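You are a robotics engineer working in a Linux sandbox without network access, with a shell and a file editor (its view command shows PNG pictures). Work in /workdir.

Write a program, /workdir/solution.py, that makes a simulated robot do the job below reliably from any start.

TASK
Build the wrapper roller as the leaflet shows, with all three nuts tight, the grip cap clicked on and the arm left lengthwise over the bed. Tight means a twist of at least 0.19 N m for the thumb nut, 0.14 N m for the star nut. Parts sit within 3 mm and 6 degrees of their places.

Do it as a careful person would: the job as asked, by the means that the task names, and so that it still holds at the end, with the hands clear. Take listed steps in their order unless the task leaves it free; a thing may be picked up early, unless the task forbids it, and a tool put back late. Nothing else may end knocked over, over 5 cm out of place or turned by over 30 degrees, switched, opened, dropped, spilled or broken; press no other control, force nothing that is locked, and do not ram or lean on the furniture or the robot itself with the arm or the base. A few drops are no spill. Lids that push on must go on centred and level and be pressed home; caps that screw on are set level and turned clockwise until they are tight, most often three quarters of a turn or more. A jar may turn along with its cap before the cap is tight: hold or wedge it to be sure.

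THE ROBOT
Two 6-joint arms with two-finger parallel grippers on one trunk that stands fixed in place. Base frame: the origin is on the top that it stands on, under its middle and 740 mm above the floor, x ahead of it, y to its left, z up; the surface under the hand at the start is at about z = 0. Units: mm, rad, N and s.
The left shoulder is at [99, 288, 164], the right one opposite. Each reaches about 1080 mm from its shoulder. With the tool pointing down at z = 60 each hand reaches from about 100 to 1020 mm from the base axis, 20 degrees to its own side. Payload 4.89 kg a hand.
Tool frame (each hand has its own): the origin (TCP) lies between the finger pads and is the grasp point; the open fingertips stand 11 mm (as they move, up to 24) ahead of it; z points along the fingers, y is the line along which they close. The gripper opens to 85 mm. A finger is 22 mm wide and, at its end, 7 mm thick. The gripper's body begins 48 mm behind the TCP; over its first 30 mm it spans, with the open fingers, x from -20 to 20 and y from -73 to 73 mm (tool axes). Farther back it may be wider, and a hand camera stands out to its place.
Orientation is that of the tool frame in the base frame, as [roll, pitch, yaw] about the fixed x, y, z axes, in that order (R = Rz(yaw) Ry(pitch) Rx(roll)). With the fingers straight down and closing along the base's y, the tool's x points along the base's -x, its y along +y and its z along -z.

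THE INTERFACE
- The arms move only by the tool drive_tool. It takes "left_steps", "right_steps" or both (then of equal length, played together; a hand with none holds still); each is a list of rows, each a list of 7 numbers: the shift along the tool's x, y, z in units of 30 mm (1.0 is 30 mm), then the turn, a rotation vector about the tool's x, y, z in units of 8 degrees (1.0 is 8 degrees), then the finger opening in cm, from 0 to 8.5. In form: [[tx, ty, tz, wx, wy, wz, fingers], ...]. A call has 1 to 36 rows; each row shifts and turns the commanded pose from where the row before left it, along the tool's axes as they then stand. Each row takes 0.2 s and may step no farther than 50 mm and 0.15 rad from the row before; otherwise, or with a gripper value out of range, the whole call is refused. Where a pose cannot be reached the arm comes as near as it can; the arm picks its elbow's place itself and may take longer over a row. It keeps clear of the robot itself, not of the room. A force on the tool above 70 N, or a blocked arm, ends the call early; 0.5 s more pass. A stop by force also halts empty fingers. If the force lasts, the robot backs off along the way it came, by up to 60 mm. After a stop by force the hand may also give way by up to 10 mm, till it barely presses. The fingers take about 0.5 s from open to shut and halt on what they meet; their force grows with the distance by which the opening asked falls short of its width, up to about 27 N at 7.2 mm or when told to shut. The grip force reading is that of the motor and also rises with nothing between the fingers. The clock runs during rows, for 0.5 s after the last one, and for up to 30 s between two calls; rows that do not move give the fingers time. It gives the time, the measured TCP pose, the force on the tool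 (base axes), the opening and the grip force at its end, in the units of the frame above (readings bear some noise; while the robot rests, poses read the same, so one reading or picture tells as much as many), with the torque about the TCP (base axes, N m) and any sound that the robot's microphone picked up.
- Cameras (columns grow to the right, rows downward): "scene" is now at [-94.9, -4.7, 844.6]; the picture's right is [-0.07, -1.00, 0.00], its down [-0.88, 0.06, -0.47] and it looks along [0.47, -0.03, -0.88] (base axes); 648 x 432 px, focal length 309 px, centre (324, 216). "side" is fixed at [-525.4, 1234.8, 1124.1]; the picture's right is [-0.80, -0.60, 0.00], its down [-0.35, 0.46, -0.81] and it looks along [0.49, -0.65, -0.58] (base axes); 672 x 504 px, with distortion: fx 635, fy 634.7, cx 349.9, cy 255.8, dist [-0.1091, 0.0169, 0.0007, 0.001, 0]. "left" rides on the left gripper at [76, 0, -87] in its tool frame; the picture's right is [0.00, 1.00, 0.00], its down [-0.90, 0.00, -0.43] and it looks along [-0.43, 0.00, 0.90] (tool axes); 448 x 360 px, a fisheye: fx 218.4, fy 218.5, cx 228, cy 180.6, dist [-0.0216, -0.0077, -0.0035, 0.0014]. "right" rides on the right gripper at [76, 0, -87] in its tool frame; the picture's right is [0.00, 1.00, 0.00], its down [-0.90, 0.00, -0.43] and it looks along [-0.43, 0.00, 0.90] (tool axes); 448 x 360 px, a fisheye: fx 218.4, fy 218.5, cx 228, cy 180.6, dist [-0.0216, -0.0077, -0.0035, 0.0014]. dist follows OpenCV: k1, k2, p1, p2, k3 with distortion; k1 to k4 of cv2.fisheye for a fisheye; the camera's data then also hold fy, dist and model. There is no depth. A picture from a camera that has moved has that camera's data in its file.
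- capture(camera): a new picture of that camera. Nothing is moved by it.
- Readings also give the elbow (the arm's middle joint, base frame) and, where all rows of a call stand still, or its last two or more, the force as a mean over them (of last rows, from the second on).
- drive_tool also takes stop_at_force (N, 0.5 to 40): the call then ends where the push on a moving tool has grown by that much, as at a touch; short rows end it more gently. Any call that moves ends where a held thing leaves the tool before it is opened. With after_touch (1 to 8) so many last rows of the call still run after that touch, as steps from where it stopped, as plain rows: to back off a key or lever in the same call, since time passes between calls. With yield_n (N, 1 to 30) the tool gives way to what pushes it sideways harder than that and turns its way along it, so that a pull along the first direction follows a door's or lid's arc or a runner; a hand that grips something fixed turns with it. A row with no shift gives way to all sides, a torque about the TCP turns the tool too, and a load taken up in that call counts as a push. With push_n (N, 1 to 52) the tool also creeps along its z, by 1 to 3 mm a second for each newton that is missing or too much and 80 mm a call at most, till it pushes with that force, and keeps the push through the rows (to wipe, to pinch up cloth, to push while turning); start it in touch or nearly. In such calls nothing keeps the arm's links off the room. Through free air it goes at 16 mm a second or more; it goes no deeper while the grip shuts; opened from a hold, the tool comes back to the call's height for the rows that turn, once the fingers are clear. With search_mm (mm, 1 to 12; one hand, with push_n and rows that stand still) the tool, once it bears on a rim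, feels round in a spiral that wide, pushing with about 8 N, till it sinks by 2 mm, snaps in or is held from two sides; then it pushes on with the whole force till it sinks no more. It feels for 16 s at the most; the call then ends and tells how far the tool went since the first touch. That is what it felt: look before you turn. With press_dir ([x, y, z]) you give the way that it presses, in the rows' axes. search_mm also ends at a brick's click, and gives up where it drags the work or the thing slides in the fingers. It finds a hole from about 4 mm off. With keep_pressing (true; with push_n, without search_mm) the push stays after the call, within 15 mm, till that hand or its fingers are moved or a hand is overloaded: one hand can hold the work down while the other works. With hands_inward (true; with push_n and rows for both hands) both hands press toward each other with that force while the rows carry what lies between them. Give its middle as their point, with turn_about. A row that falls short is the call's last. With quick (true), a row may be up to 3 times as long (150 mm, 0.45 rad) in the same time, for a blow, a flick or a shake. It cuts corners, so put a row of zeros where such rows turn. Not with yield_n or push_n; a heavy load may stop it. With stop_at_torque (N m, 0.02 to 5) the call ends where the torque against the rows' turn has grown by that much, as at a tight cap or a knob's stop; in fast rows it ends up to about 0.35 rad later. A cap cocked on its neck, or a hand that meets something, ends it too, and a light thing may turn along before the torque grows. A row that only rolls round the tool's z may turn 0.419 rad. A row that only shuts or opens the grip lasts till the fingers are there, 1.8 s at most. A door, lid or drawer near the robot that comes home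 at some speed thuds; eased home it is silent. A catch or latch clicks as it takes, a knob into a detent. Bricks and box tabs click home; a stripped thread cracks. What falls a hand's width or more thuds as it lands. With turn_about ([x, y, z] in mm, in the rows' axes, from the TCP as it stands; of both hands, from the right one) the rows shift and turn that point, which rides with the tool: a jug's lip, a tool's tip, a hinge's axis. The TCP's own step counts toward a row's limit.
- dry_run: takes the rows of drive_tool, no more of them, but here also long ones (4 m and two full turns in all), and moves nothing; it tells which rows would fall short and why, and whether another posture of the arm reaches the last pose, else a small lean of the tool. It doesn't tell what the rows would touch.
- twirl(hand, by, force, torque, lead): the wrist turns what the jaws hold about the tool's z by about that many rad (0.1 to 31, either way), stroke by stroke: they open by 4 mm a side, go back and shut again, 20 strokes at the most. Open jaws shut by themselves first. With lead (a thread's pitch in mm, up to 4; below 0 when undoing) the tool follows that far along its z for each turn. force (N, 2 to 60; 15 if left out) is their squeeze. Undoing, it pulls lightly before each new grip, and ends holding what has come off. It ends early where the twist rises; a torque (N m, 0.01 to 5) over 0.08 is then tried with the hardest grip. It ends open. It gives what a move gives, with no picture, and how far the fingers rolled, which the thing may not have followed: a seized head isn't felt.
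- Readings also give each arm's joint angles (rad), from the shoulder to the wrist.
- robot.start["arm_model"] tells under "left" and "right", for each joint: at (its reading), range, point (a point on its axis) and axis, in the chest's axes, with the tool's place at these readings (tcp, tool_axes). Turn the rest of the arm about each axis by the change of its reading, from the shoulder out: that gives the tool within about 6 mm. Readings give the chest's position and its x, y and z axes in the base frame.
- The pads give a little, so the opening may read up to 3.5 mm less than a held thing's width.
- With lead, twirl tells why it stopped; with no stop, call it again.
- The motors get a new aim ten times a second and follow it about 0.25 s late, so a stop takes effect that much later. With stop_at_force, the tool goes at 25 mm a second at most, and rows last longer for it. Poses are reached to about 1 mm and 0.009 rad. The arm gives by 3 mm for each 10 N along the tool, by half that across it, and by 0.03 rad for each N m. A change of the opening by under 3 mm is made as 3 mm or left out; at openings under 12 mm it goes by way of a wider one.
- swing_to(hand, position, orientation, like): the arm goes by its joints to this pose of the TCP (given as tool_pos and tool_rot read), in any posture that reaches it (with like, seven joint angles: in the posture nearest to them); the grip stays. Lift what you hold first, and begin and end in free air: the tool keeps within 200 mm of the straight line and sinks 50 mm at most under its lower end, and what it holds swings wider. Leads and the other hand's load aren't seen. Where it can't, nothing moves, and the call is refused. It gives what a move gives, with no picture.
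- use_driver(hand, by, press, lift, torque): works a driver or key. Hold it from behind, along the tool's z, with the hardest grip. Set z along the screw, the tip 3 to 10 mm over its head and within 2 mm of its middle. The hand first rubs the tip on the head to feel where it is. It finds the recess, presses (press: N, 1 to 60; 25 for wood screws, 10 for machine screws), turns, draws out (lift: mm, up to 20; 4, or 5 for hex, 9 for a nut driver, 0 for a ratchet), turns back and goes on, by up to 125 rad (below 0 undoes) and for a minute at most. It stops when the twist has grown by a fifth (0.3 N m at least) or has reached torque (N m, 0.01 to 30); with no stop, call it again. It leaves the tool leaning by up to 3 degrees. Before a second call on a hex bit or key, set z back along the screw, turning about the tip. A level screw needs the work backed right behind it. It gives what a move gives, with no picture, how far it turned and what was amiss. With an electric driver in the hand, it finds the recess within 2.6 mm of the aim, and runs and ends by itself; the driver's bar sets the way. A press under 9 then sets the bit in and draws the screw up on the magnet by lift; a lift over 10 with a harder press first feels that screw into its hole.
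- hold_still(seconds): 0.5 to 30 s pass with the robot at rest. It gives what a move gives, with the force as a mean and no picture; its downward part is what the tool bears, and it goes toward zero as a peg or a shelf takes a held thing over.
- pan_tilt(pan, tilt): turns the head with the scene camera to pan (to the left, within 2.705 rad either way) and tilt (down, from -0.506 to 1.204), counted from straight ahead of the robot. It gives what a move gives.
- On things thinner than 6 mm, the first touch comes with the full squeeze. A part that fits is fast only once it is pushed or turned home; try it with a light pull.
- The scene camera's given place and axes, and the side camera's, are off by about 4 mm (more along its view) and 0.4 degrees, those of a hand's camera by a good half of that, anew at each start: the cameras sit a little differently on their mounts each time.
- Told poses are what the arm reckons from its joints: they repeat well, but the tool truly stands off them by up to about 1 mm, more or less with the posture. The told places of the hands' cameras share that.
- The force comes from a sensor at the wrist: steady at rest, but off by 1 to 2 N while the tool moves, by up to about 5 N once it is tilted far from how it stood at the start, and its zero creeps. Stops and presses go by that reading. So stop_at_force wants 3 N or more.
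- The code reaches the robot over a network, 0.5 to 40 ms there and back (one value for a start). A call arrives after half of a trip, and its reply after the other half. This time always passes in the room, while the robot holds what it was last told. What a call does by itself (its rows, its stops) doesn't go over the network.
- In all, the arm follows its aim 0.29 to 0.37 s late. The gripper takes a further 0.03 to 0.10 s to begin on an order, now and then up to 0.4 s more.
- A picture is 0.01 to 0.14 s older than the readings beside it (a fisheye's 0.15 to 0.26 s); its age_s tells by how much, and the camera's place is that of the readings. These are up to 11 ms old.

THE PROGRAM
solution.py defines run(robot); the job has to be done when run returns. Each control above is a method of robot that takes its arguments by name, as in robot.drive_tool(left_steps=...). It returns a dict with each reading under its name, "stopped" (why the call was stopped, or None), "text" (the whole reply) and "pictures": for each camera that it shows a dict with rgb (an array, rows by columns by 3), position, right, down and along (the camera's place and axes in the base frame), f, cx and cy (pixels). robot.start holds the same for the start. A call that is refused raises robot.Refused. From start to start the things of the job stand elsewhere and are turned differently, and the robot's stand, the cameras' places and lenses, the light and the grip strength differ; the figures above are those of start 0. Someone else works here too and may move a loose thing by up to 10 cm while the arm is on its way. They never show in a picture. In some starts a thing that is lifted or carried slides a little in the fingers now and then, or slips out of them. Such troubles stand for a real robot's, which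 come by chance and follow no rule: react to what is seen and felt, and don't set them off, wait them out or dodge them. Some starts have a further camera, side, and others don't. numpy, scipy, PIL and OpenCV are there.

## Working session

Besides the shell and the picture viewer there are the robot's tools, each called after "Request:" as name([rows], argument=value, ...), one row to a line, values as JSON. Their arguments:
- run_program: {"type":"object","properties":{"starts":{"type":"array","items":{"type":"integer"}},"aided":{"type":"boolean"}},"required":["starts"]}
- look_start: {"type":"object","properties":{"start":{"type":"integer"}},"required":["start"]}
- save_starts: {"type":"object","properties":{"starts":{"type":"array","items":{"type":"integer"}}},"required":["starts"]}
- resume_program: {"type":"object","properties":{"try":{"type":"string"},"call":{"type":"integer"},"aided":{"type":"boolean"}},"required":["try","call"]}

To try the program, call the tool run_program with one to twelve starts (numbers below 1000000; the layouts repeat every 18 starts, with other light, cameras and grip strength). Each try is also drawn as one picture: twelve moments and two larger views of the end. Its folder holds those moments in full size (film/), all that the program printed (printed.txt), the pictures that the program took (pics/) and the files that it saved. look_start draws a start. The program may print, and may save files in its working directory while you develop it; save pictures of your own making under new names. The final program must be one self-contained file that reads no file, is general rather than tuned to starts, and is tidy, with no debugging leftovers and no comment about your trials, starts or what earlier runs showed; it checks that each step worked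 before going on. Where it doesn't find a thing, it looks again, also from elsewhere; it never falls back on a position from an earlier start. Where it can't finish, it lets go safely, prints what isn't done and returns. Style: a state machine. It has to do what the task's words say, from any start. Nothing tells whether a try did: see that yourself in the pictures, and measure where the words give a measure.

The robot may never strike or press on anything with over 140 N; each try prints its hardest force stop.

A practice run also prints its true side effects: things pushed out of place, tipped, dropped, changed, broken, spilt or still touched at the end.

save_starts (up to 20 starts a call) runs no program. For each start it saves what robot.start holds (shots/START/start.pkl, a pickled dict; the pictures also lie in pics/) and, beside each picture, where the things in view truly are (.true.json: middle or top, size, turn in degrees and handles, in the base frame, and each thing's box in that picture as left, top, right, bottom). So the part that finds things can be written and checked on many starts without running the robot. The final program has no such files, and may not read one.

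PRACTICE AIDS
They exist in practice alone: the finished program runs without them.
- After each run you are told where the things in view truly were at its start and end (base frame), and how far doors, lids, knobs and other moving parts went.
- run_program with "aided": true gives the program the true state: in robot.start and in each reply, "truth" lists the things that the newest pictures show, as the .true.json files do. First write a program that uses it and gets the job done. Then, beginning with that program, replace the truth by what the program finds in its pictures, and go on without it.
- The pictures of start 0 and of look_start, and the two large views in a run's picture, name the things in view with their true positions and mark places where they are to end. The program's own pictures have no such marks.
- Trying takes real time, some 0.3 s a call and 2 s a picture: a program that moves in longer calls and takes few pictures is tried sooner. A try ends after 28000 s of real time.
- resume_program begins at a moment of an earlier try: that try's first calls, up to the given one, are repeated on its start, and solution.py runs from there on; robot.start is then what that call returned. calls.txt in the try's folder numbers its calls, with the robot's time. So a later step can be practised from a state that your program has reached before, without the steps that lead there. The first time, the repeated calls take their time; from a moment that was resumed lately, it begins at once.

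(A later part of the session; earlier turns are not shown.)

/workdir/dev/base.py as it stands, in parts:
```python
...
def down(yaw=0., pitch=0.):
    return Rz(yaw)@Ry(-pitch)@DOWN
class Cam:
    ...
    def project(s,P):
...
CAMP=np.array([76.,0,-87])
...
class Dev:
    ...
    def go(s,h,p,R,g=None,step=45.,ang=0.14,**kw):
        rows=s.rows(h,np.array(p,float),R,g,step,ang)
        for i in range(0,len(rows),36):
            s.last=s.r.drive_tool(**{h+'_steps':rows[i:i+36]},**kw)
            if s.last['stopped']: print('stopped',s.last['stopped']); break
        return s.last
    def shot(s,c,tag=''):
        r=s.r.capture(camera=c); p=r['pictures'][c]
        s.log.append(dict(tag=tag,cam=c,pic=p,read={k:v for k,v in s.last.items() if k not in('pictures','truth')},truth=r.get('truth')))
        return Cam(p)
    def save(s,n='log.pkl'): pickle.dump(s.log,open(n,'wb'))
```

```bash
cd /workdir; ls runs/002_start0 runs/002_start0/pics | head -80; head -20 runs/002_start0/calls.txt; cat > leaf.py <<'E'
import sys; sys.path.insert(0,'dev')
from base import *
L=pickle.load(open('runs/002_start0/log.pkl','rb'))
B=np.array([532.,248.,3.]); T=np.array([682.,248.,265.]); up=(T-B)/np.linalg.norm(T-B)
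out={}
for e in L:
    row=int(e['tag'][4]); y=int(e['tag'].split('_')[1]); h=[215,130,50][row]
    c=B+up*h; c[1]=y
    u,v=np.meshgrid(np.linspace(-50,50,640),np.linspace(-50,50,640))
    P=c+u[...,None]*np.array([0,-1,0])-v[...,None]*up
    cam=Cam(e['pic']); uv=cam.project(P).astype(np.float32)
    out[row,y]=cv2.remap(cam.rgb,uv[...,0],uv[...,1],cv2.INTER_LANCZOS4)[:,:,::-1]
ims=[out[r,y] for r in range(3) for y in [198,118,38,-42,-122]]
ims.append(ims[0]*0)
for k in range(4):
    cv2.imwrite(f'v/leaf{k}.png',np.vstack([np.hstack(ims[4*k:4*k+2]),np.hstack(ims[4*k+2:4*k+4])]))
E
python3 leaf.py
```

```text
runs/002_start0:
calls.txt
film
film.png
log.pkl
pics
printed.txt
solution.py

runs/002_start0/pics:
000_left.json
000_left.png
000_right.json
000_right.png
000_scene.json
000_scene.png
000_side.json
000_side.png
006_right.json
006_right.png
009_right.json
009_right.png
012_right.json
012_right.png
016_right.json
016_right.png
019_right.json
019_right.png
023_right.json
023_right.png
026_right.json
026_right.png
029_right.json
029_right.png
033_right.json
033_right.png
036_right.json
036_right.png
040_right.json
040_right.png
043_right.json
043_right.png
046_right.json
046_right.png
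050_right.json
050_right.png
053_right.json
053_right.png
1 1.2 s drive_tool
2 3.2 s drive_tool
3 4.8 s drive_tool
4 5.9 s hold_still
5 5.9 s capture
6 6.9 s drive_tool
7 7.9 s hold_still
8 7.9 s capture
9 9.2 s drive_tool
10 10.2 s hold_still
11 10.2 s capture
12 11.2 s drive_tool
13 12.2 s hold_still
14 12.3 s capture
15 13.3 s drive_tool
16 14.3 s hold_still
17 14.3 s capture
18 15.3 s drive_tool
19 16.3 s hold_still
20 16.4 s capture
```

View /workdir/v/leaf0.png

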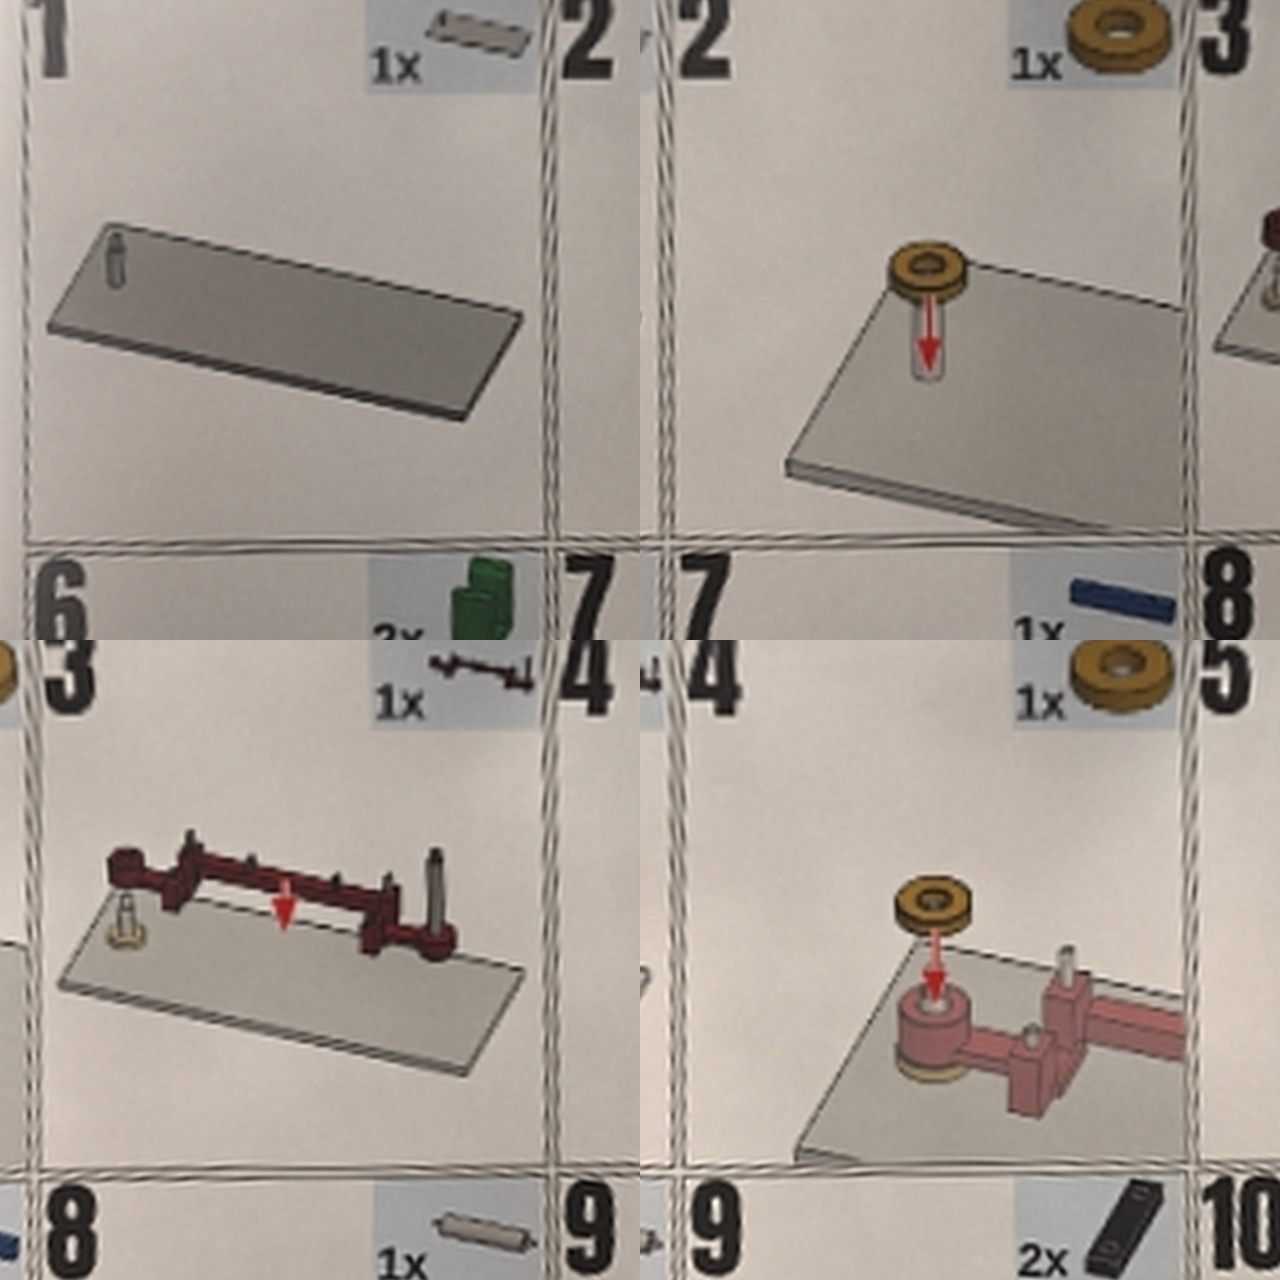

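View /workdir/v/leaf1.png

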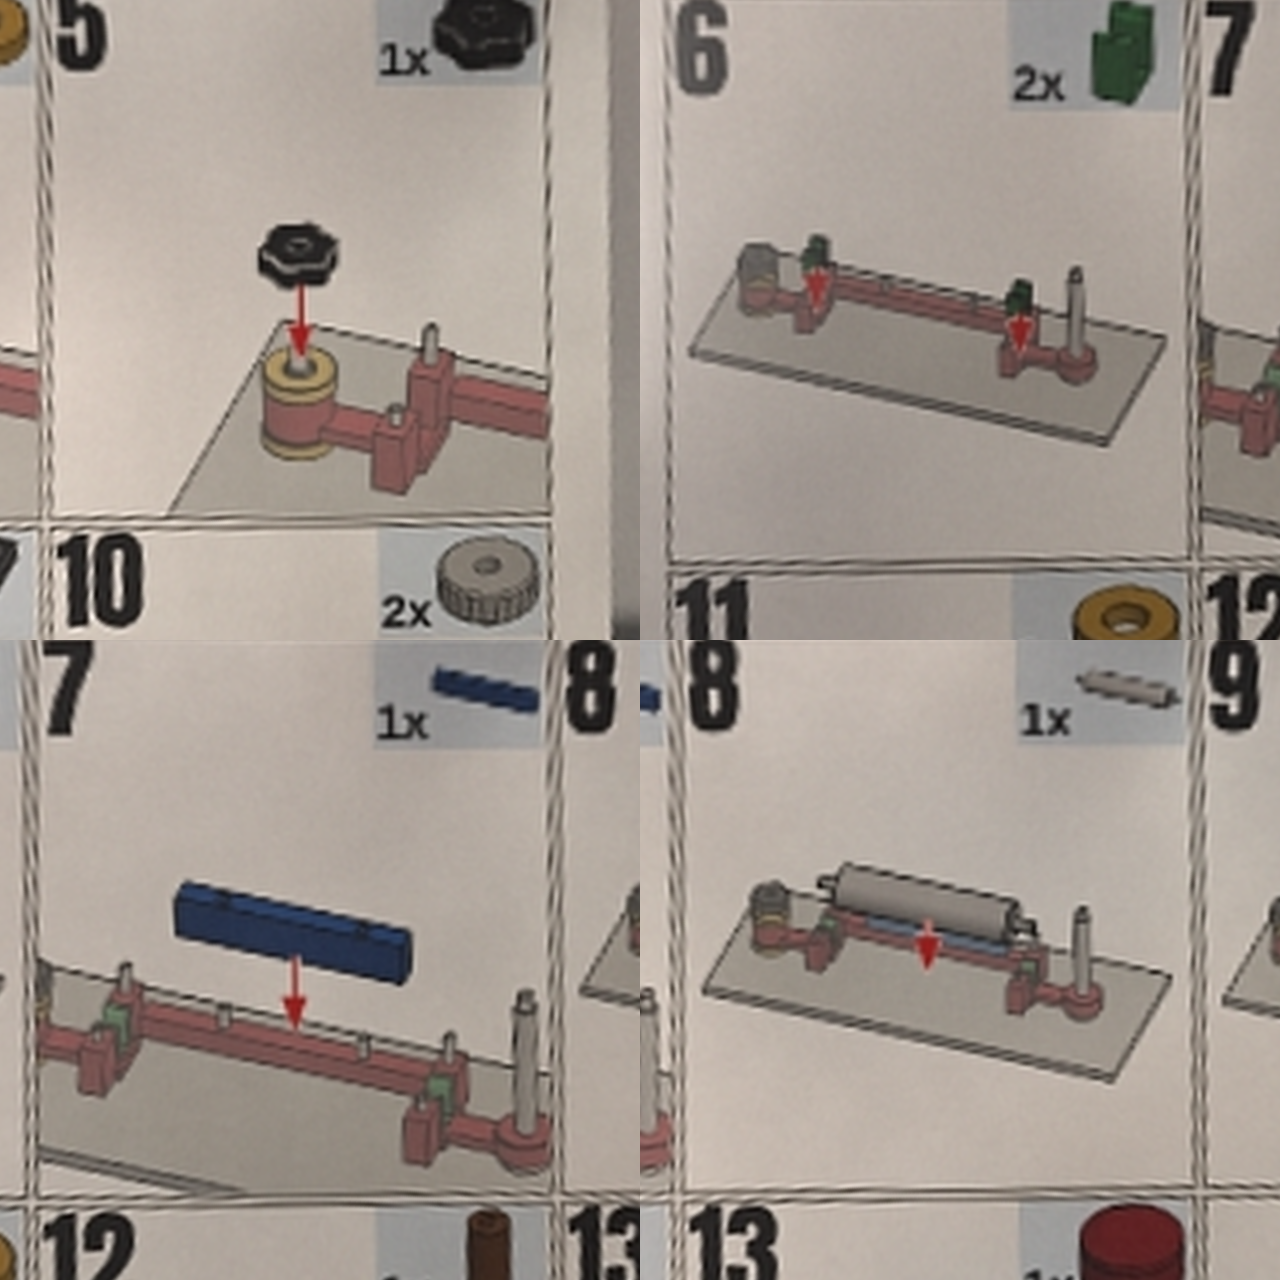

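View /workdir/v/leaf2.png

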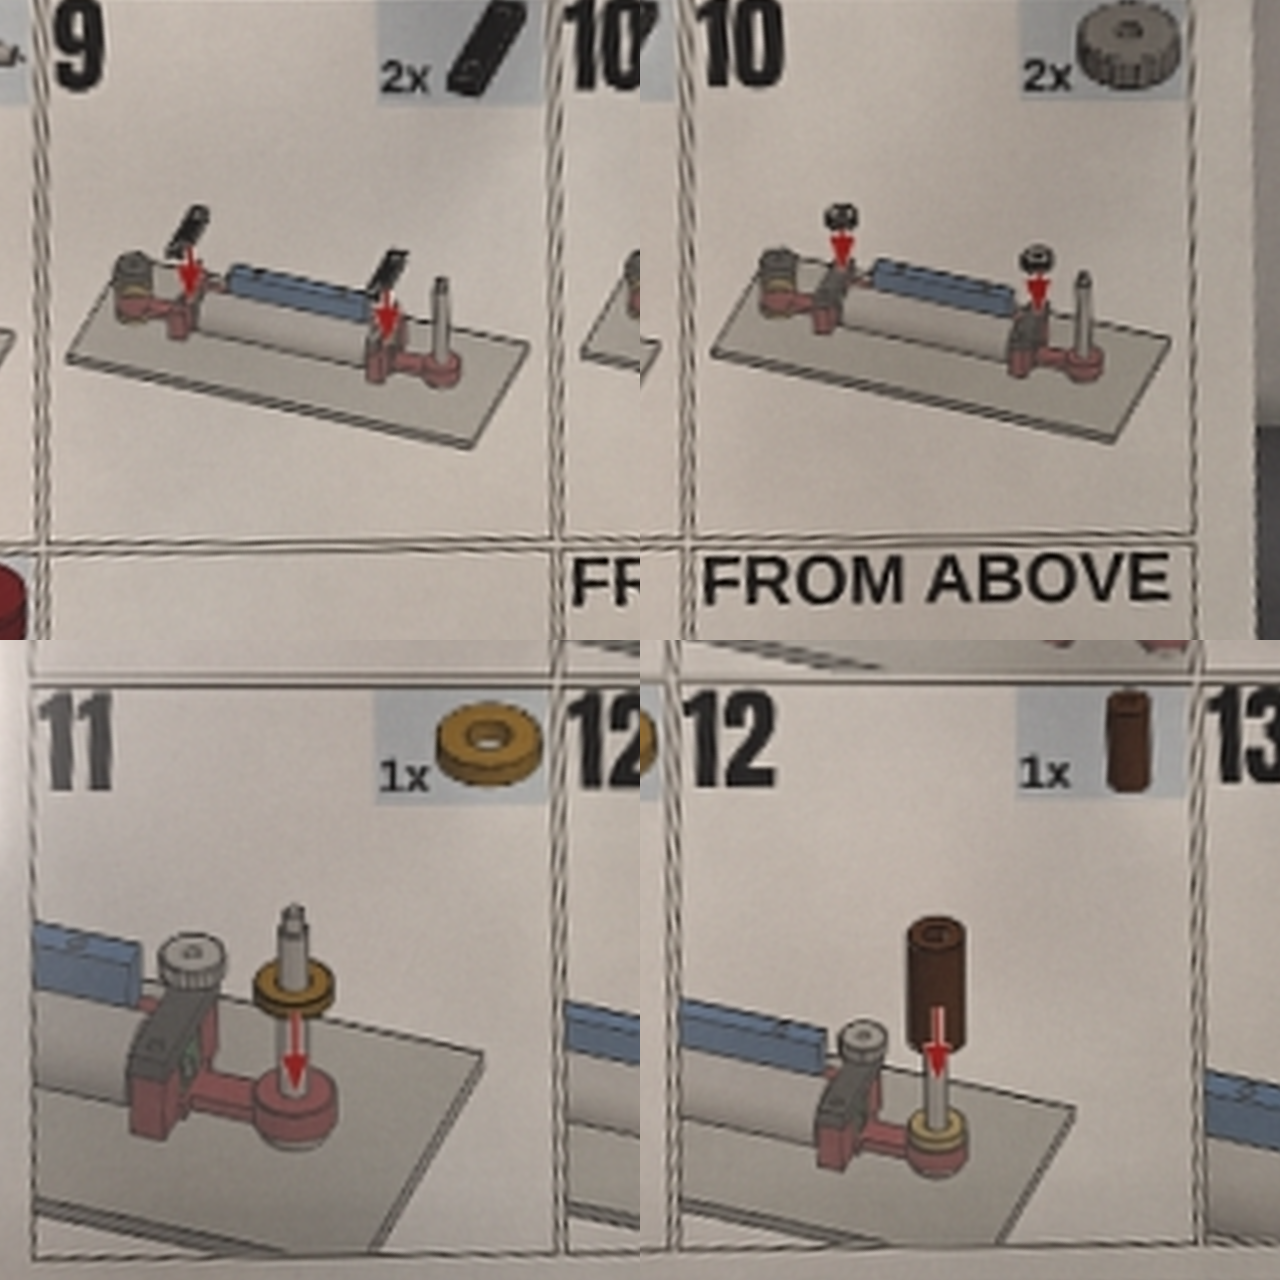

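View /workdir/v/leaf3.png

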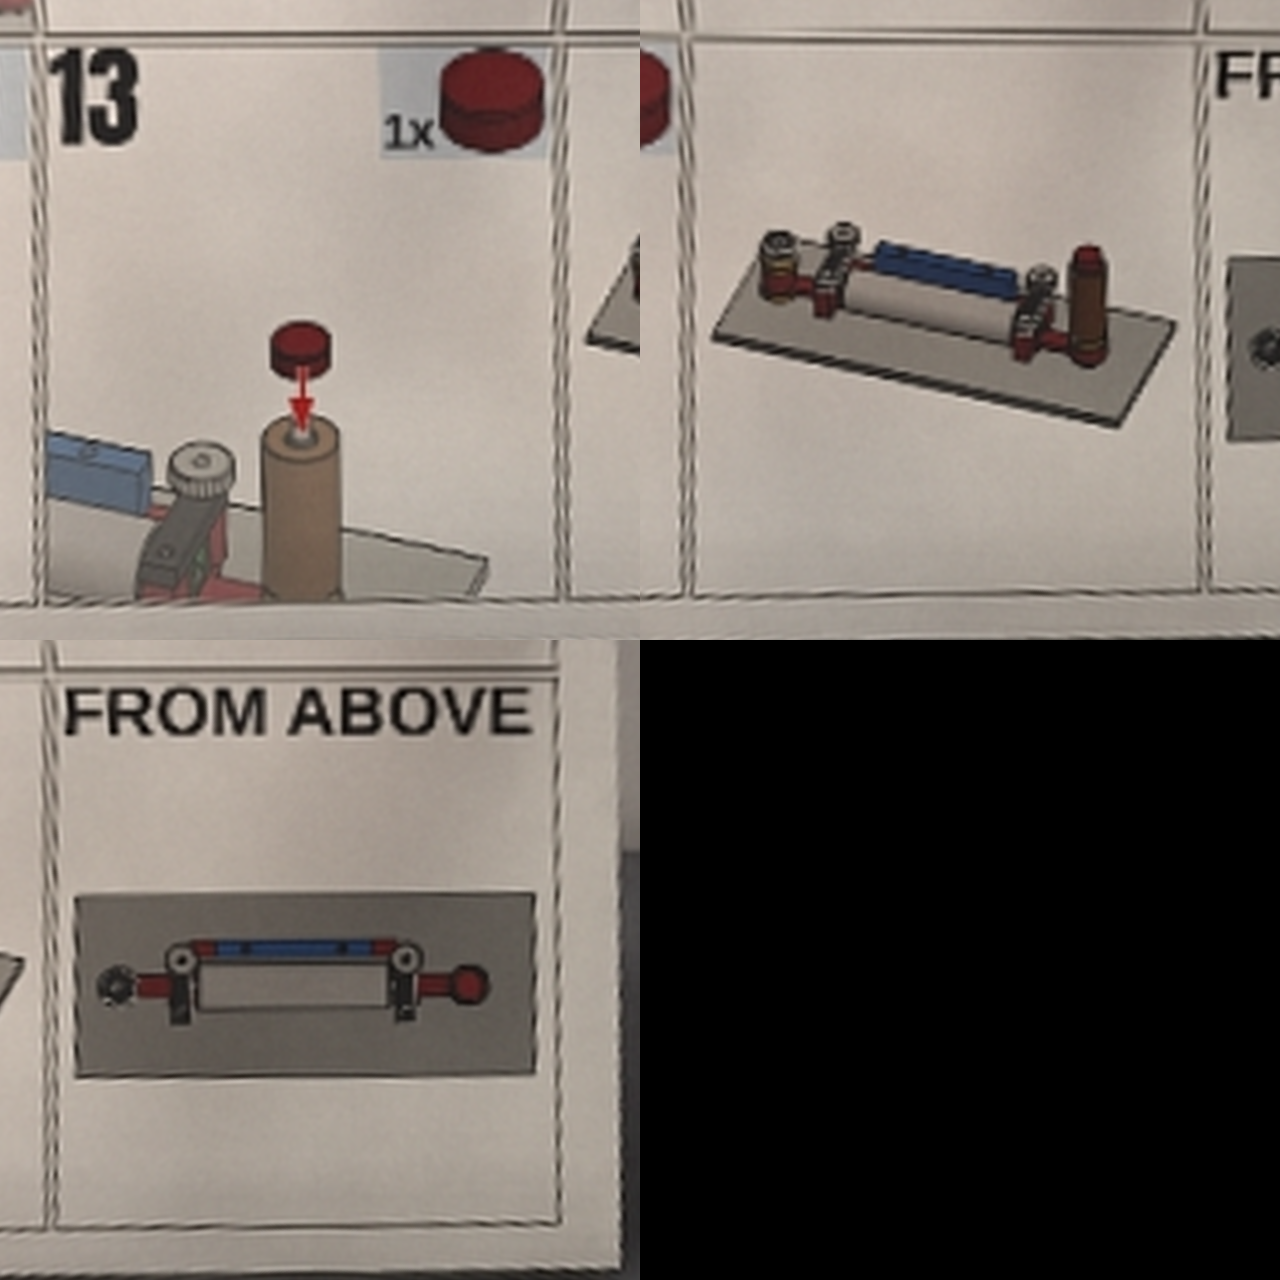

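```bash
cd /workdir; cat > dev/e2.py <<'E'
def look(d,h,target,dist,yaw,pitch,tag,off=0):
    # pitch: tool pitch, target lies off degrees above the optical axis
    R=down(math.radians(yaw),math.radians(pitch))
    a=math.radians(25.5-off); ray=R@np.array([-math.sin(a),0,math.cos(a)])
    p=np.array(target,float)-ray*dist-R@CAMP
    r=d.go(h,p,R); print(tag,np.round(p),r[h+'_tool_pos'])
    d.shot(h,tag)
def run(robot):
    d=Dev(robot)
    d.go('right',[400,-100,300],down())
    for y in (-110,-60,24,110,165):
        look(d,'right',[216,y,30],230,0,-10,f'arm_top{y}',15)
    d.go('right',[300,165,220],down())
    # from the far side and the near side, low
    look(d,'right',[216,165,25],150,0,20,'hub_near',25)
    look(d,'right',[216,110,25],150,0,20,'forkA_near',25)
    look(d,'right',[216,24,25],150,0,20,'mid_near',25)
    d.go('right',[330,24,220],down())
    d.go('right',[330,-200,220],down(math.radians(90)))
    look(d,'right',[212,-70,30],230,90,35,'end_r1',25)
    d.go('right',[216,-70,220],down(math.radians(90)))
    look(d,'right',[216,120,30],150,90,25,'forkA_in',25)
    d.go('right',[216,100,220],down(math.radians(90)))
    look(d,'right',[216,-70,30],200,60,0,'forkB_top',25)
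    d.go('right',[300,-250,220],down())
    for n,t in [('thumb',[251,-265,8]),('star',[183,-291,8]),('wiper',[289,-455,13]),('drum',[471,-303,27])]:
        look(d,'right',t,150 if n in('thumb','star') else 190,0,-5,n+'_top',20)
        look(d,'right',t,150 if n in('thumb','star') else 190,0,30,n+'_side',30)
        d.go('right',[t[0],t[1],200],down())
    look(d,'right',[490,-390,27],190,90,35,'drum_end',30)
    d.go('right',[400,-400,250],down())
    d.go('left',[400,350,250],down())
    for n,t,ds in [('collar',[325,274,4],130),('block',[261,300,13],130),('cover',[317,399,5],130),('cap',[235,394,8],130),('grip',[426,394,60],150),('stud',[398,184,40],150)]:
        d.go('left',[t[0],t[1],200],down())
        look(d,'left',t,ds,0,-5,n+'_top',20)
        look(d,'left',t,ds,0,30,n+'_side',35)
        if n in ('block','stud'):
            d.go('left',[t[0],t[1],200],down())
            d.go('left',[t[0],t[1],200],down(-1.57))
            look(d,'left',t,ds,-90,30,n+'_side2',35)
        d.go('left',[t[0],t[1],200],down())
    d.save()
E
cat dev/base.py dev/e2.py > solution.py
```

```text
(no output)
```

Request:
run_program(starts=[0], aided=true)

```text
start 0: the program ran to its end; ended at 99 s after 97 calls; force stops 0; side effects: none; picture: runs/003_start0/film.png
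truly, at the start (base frame, mm): roller bed middle [408.0, 29.0, 30.0], turned -86.0 degrees; swing arm middle [216.0, 24.0, 61.0], turned -92.0 degrees; brass collar middle [325.0, 274.0, 4.0], turned -171.0 degrees; brass collar middle [490.0, 347.0, 4.0], turned -50.0 degrees; brass collar middle [417.0, 461.0, 4.0], turned 170.0 degrees; bearing block middle [261.0, 300.0, 13.0], turned -173.0 degrees; bearing cover middle [317.0, 399.0, 5.0], turned 28.0 degrees; bearing block middle [549.0, 383.0, 13.0], turned -52.0 degrees; bearing cover middle [256.0, 466.0, 5.0], turned -112.0 degrees; dough wiper middle [289.0, -455.0, 13.0], turned -11.0 degrees; steel drum middle [471.0, -303.0, 27.0], turned 15.0 degrees; wooden grip middle [426.0, 394.0, 38.0], turned 149.0 degrees; thumb nut middle [251.0, -265.0, 8.0], turned 74.0 degrees; thumb nut middle [378.0, -307.0, 8.0], turned 61.0 degrees; star nut middle [183.0, -291.0, 9.0], turned -158.0 degrees; grip cap middle [235.0, 394.0, 8.0], turned 74.0 degrees
truly, at the end (base frame, mm): roller bed middle [408.0, 29.0, 30.0], turned -86.0 degrees; swing arm middle [216.0, 24.0, 61.0], turned -92.0 degrees; brass collar middle [325.0, 274.0, 4.0], turned -171.0 degrees; brass collar middle [490.0, 347.0, 4.0], turned -50.0 degrees; brass collar middle [417.0, 461.0, 4.0], turned 170.0 degrees; bearing block middle [261.0, 300.0, 13.0], turned -173.0 degrees; bearing cover middle [317.0, 399.0, 5.0], turned 28.0 degrees; bearing block middle [549.0, 383.0, 13.0], turned -52.0 degrees; bearing cover middle [256.0, 466.0, 5.0], turned -112.0 degrees; dough wiper middle [289.0, -455.0, 13.0], turned -11.0 degrees; steel drum middle [471.0, -303.0, 27.0], turned 15.0 degrees; wooden grip middle [426.0, 394.0,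 38.0], turned 149.0 degrees; thumb nut middle [251.0, -265.0, 8.0], turned 74.0 degrees; thumb nut middle [378.0, -307.0, 8.0], turned 61.0 degrees; star nut middle [183.0, -291.0, 9.0], turned -158.0 degrees; grip cap middle [235.0, 394.0, 8.0], turned 74.0 degrees
arm_top-110 [ 274. -110.  161.] [272.8, -109.3, 161.5]
arm_top-60 [274. -60. 161.] [274.5, -60.1, 160.8]
arm_top24 [274.  24. 161.] [273.2, 25.1, 161.5]
arm_top110 [274. 110. 161.] [274.1, 109.5, 161.1]
arm_top165 [274. 165. 161.] [273.4, 165.0, 161.8]
hub_near [265. 165. 110.] [265.2, 165.0, 110.1]
forkA_near [265. 110. 110.] [264.4, 109.0, 109.1]
mid_near [265.  24. 110.] [263.9, 24.5, 110.3]
end_r1 [212. -91. 190.] [212.3, -90.6, 190.1]
forkA_in [216. 161. 119.] [214.8, 160.2, 118.0]
forkB_top [253.  -6. 143.] [253.6, -5.0, 143.5]
thumb_top [ 318. -265.   65.] [318.0, -265.8, 65.5]
thumb_side [ 296. -265.  106.] [303.5, -265.2, 92.8]
star_top [ 250. -291.   65.] [249.2, -291.4, 64.5]
star_side [ 228. -291.  106.] [247.4, -291.5, 70.0]
wiper_top [ 355. -455.  110.] [354.8, -455.1, 109.3]
wiper_side [ 317. -455.  147.] [330.0, -454.9, 135.1]
drum_top [ 537. -303.  124.] [538.1, -305.0, 123.9]
drum_side [ 499. -303.  161.] [498.8, -302.5, 161.0]
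drum_end [ 490. -374.  163.] [489.8, -374.3, 163.0]
collar_top [392. 274.  41.] [391.5, 273.0, 40.4]
collar_side [389. 274.  88.] [388.0, 274.1, 89.3]
block_top [328. 300.  50.] [328.0, 299.7, 50.0]
block_side [325. 300.  97.] [325.9, 300.9, 78.2]
block_side2 [261. 236.  97.] [261.7, 259.8, 135.1]
cover_top [384. 399.  42.] [383.5, 399.4, 41.7]
cover_side [381. 399.  89.] [382.0, 399.4, 75.4]
cap_top [302. 394.  45.] [301.0, 394.6, 45.0]
cap_side [299. 394.  92.] [301.4, 394.4, 56.0]
grip_top [493. 394. 117.] [492.4, 394.4, 116.7]
grip_side [483. 394. 163.] [482.4, 394.1, 163.5]
stud_top [465. 184.  97.] [465.1, 184.4, 96.4]
stud_side [455. 184. 143.] [454.3, 184.0, 142.9]
stud_side2 [398. 127. 143.] [398.2, 127.7, 144.1]
```

```bash
cd /workdir; cat > sheet.py <<'E'
import sys,pickle; sys.path.insert(0,'dev')
from base import *
L=pickle.load(open(sys.argv[1],'rb'))
tags=sys.argv[3:]; k=float(sys.argv[2])
ims=[]
for t in tags:
    e=[e for e in L if e['tag']==t][0] if not t.isdigit() else L[int(t)]
    im=cv2.resize(e['pic']['rgb'][:,:,::-1],None,fx=k,fy=k,interpolation=cv2.INTER_CUBIC)
    cv2.putText(im,e['tag'],(5,20),0,0.6,(0,255,255),2); ims.append(im)
n=max(1,int(1400//ims[0].shape[1]))
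while len(ims)%n: ims.append(ims[0]*0)
cv2.imwrite('v/sheet.png',np.vstack([np.hstack(ims[i:i+n]) for i in range(0,len(ims),n)]))
E
python3 sheet.py runs/003_start0/log.pkl 1.5 0 1 2 3 4 5; cp v/sheet.png v/a.png;python3 sheet.py runs/003_start0/log.pkl 1.5 6 7 8 9 10 stud_side2; cp v/sheet.png v/b.png
```

```text
(no output)
```

View /workdir/v/a.png

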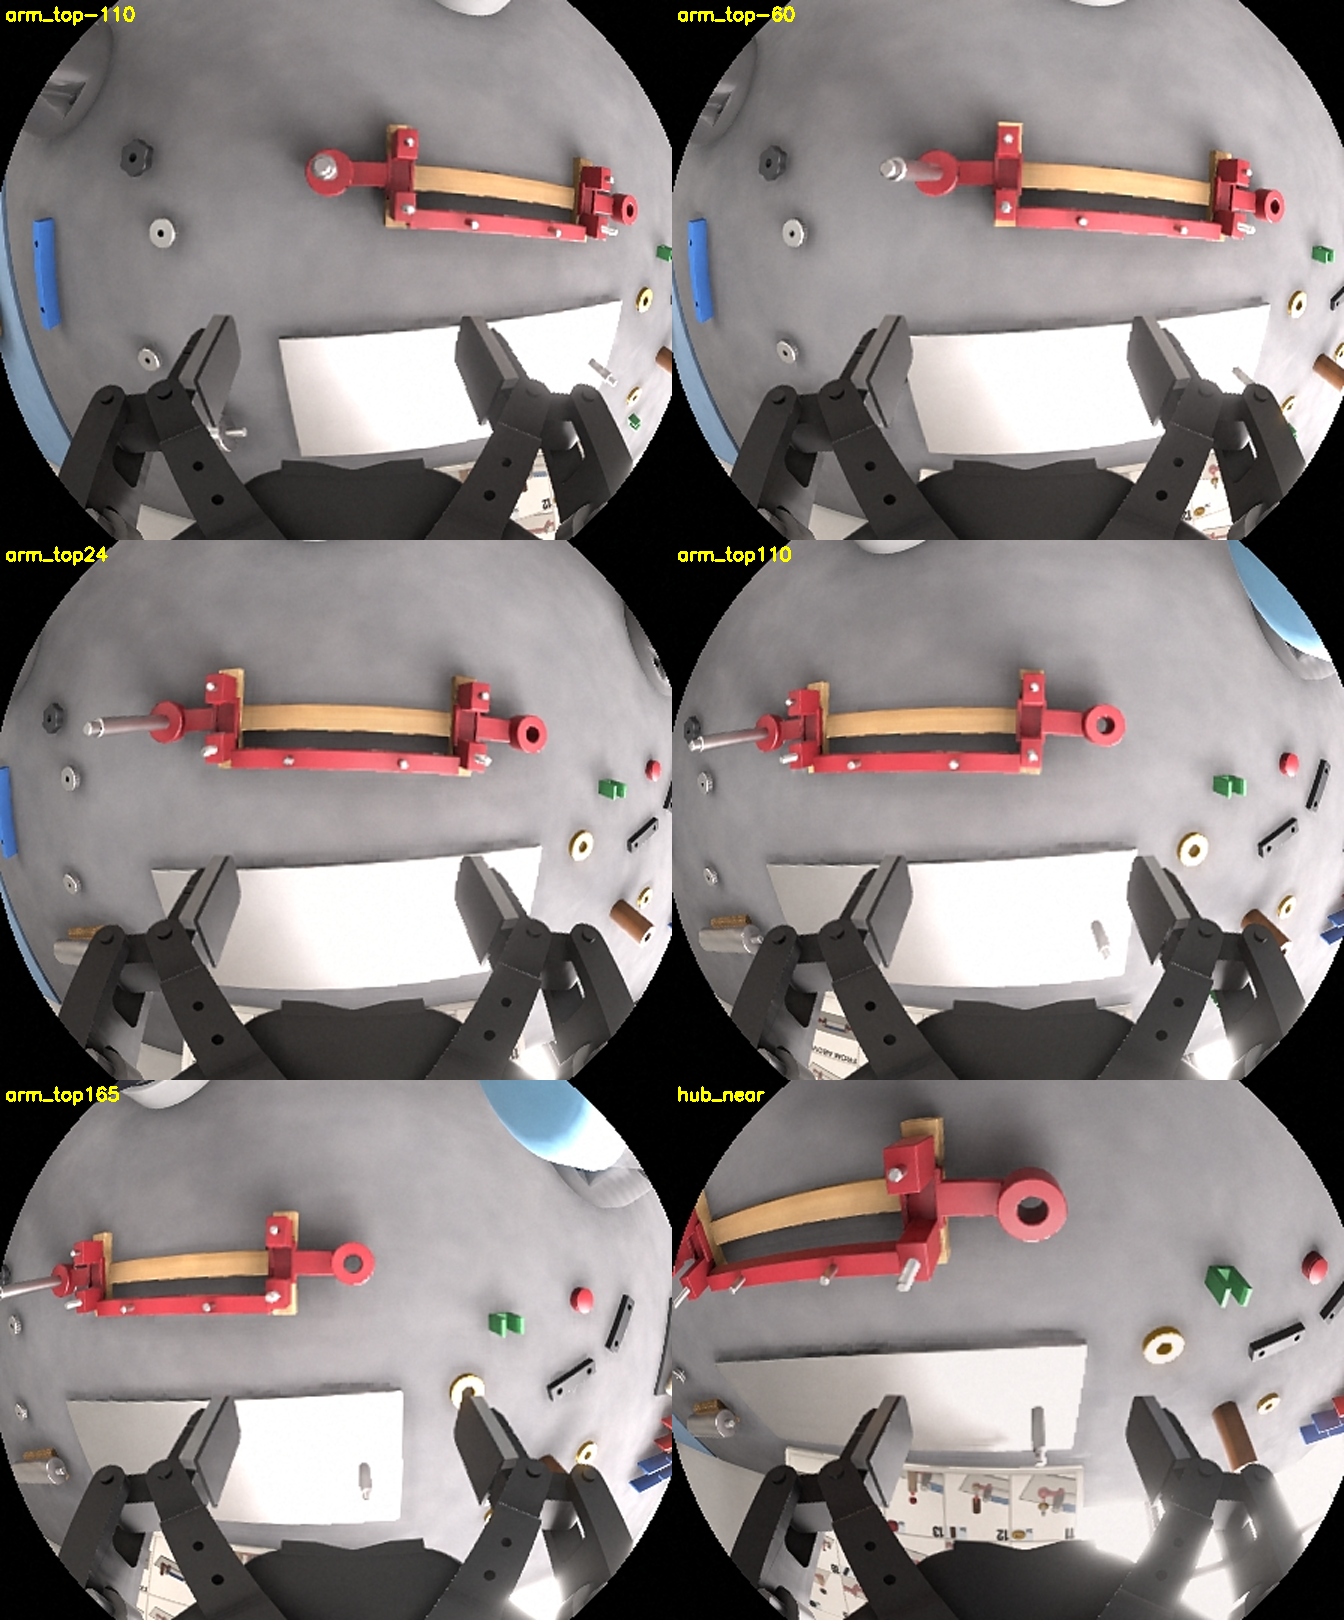

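View /workdir/v/b.png

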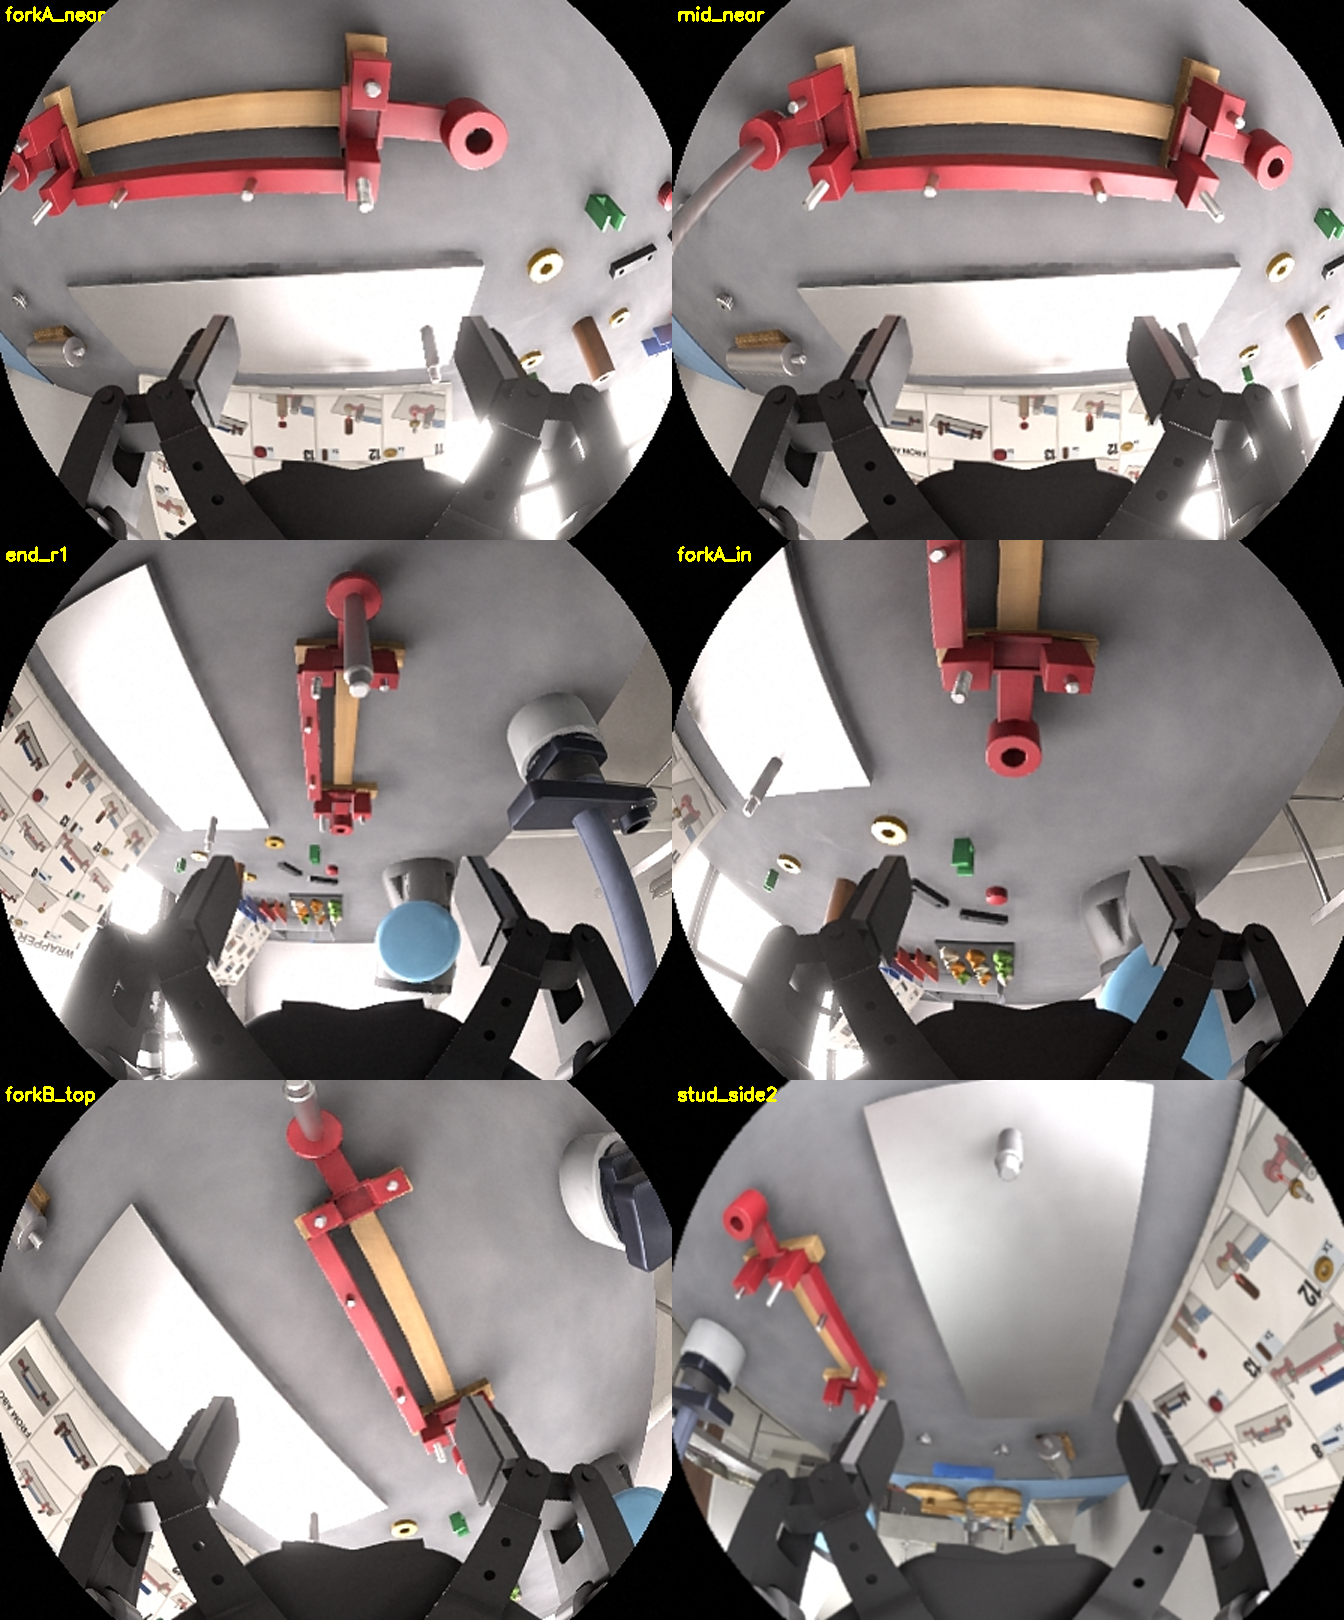

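```bash
cd /workdir; cat > crop.py <<'E'
import sys,pickle; sys.path.insert(0,'dev')
from base import *
def virt(cam,target,size,n=420,up=(0,0,1)):
    # virtual pinhole view centred on target, size mm wide at the target
    t=np.array(target,float); a=t-cam.pos; a/=np.linalg.norm(a)
    r=cam.R[0]-a*(a@cam.R[0]); r/=np.linalg.norm(r); dn=np.cross(a,r)
    u,v=np.meshgrid(np.linspace(-.5,.5,n)*size,np.linspace(-.5,.5,n)*size)
    P=t-u[...,None]*r-v[...,None]*dn
    uv=cam.project(P).astype(np.float32)
    return cv2.remap(cam.rgb,uv[...,0],uv[...,1],cv2.INTER_CUBIC)[:,:,::-1].copy()
def grid(ims,n):
    ims=list(ims)
    while len(ims)%n: ims.append(ims[0]*0)
    return np.vstack([np.hstack(ims[i:i+n]) for i in range(0,len(ims),n)])
def lab(im,t):
    im=np.ascontiguousarray(im); cv2.putText(im,str(t),(4,16),0,0.5,(0,255,255),1); return im
if __name__=='__main__':
    L={e['tag']:e for e in pickle.load(open('runs/003_start0/log.pkl','rb'))}
    T=dict(thumb=([251,-265,8],50),star=([183,-291,8],50),wiper=([289,-455,13],160),drum=([471,-303,27],240),collar=([325,274,4],50),block=([261,300,13],50),cover=([317,399,5],80),cap=([235,394,8],50),grip=([426,394,45],90),stud=([398,184,35],70))
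    ims=[lab(virt(Cam(e['pic']),*T[t.split('_')[0]],n=340),t) for t,e in L.items() if t.split('_')[0] in T]
    cv2.imwrite('v/a.png',grid(ims[:12],4)); cv2.imwrite('v/b.png',grid(ims[12:],4))
E
python3 crop.py
```

```text
(no output)
```

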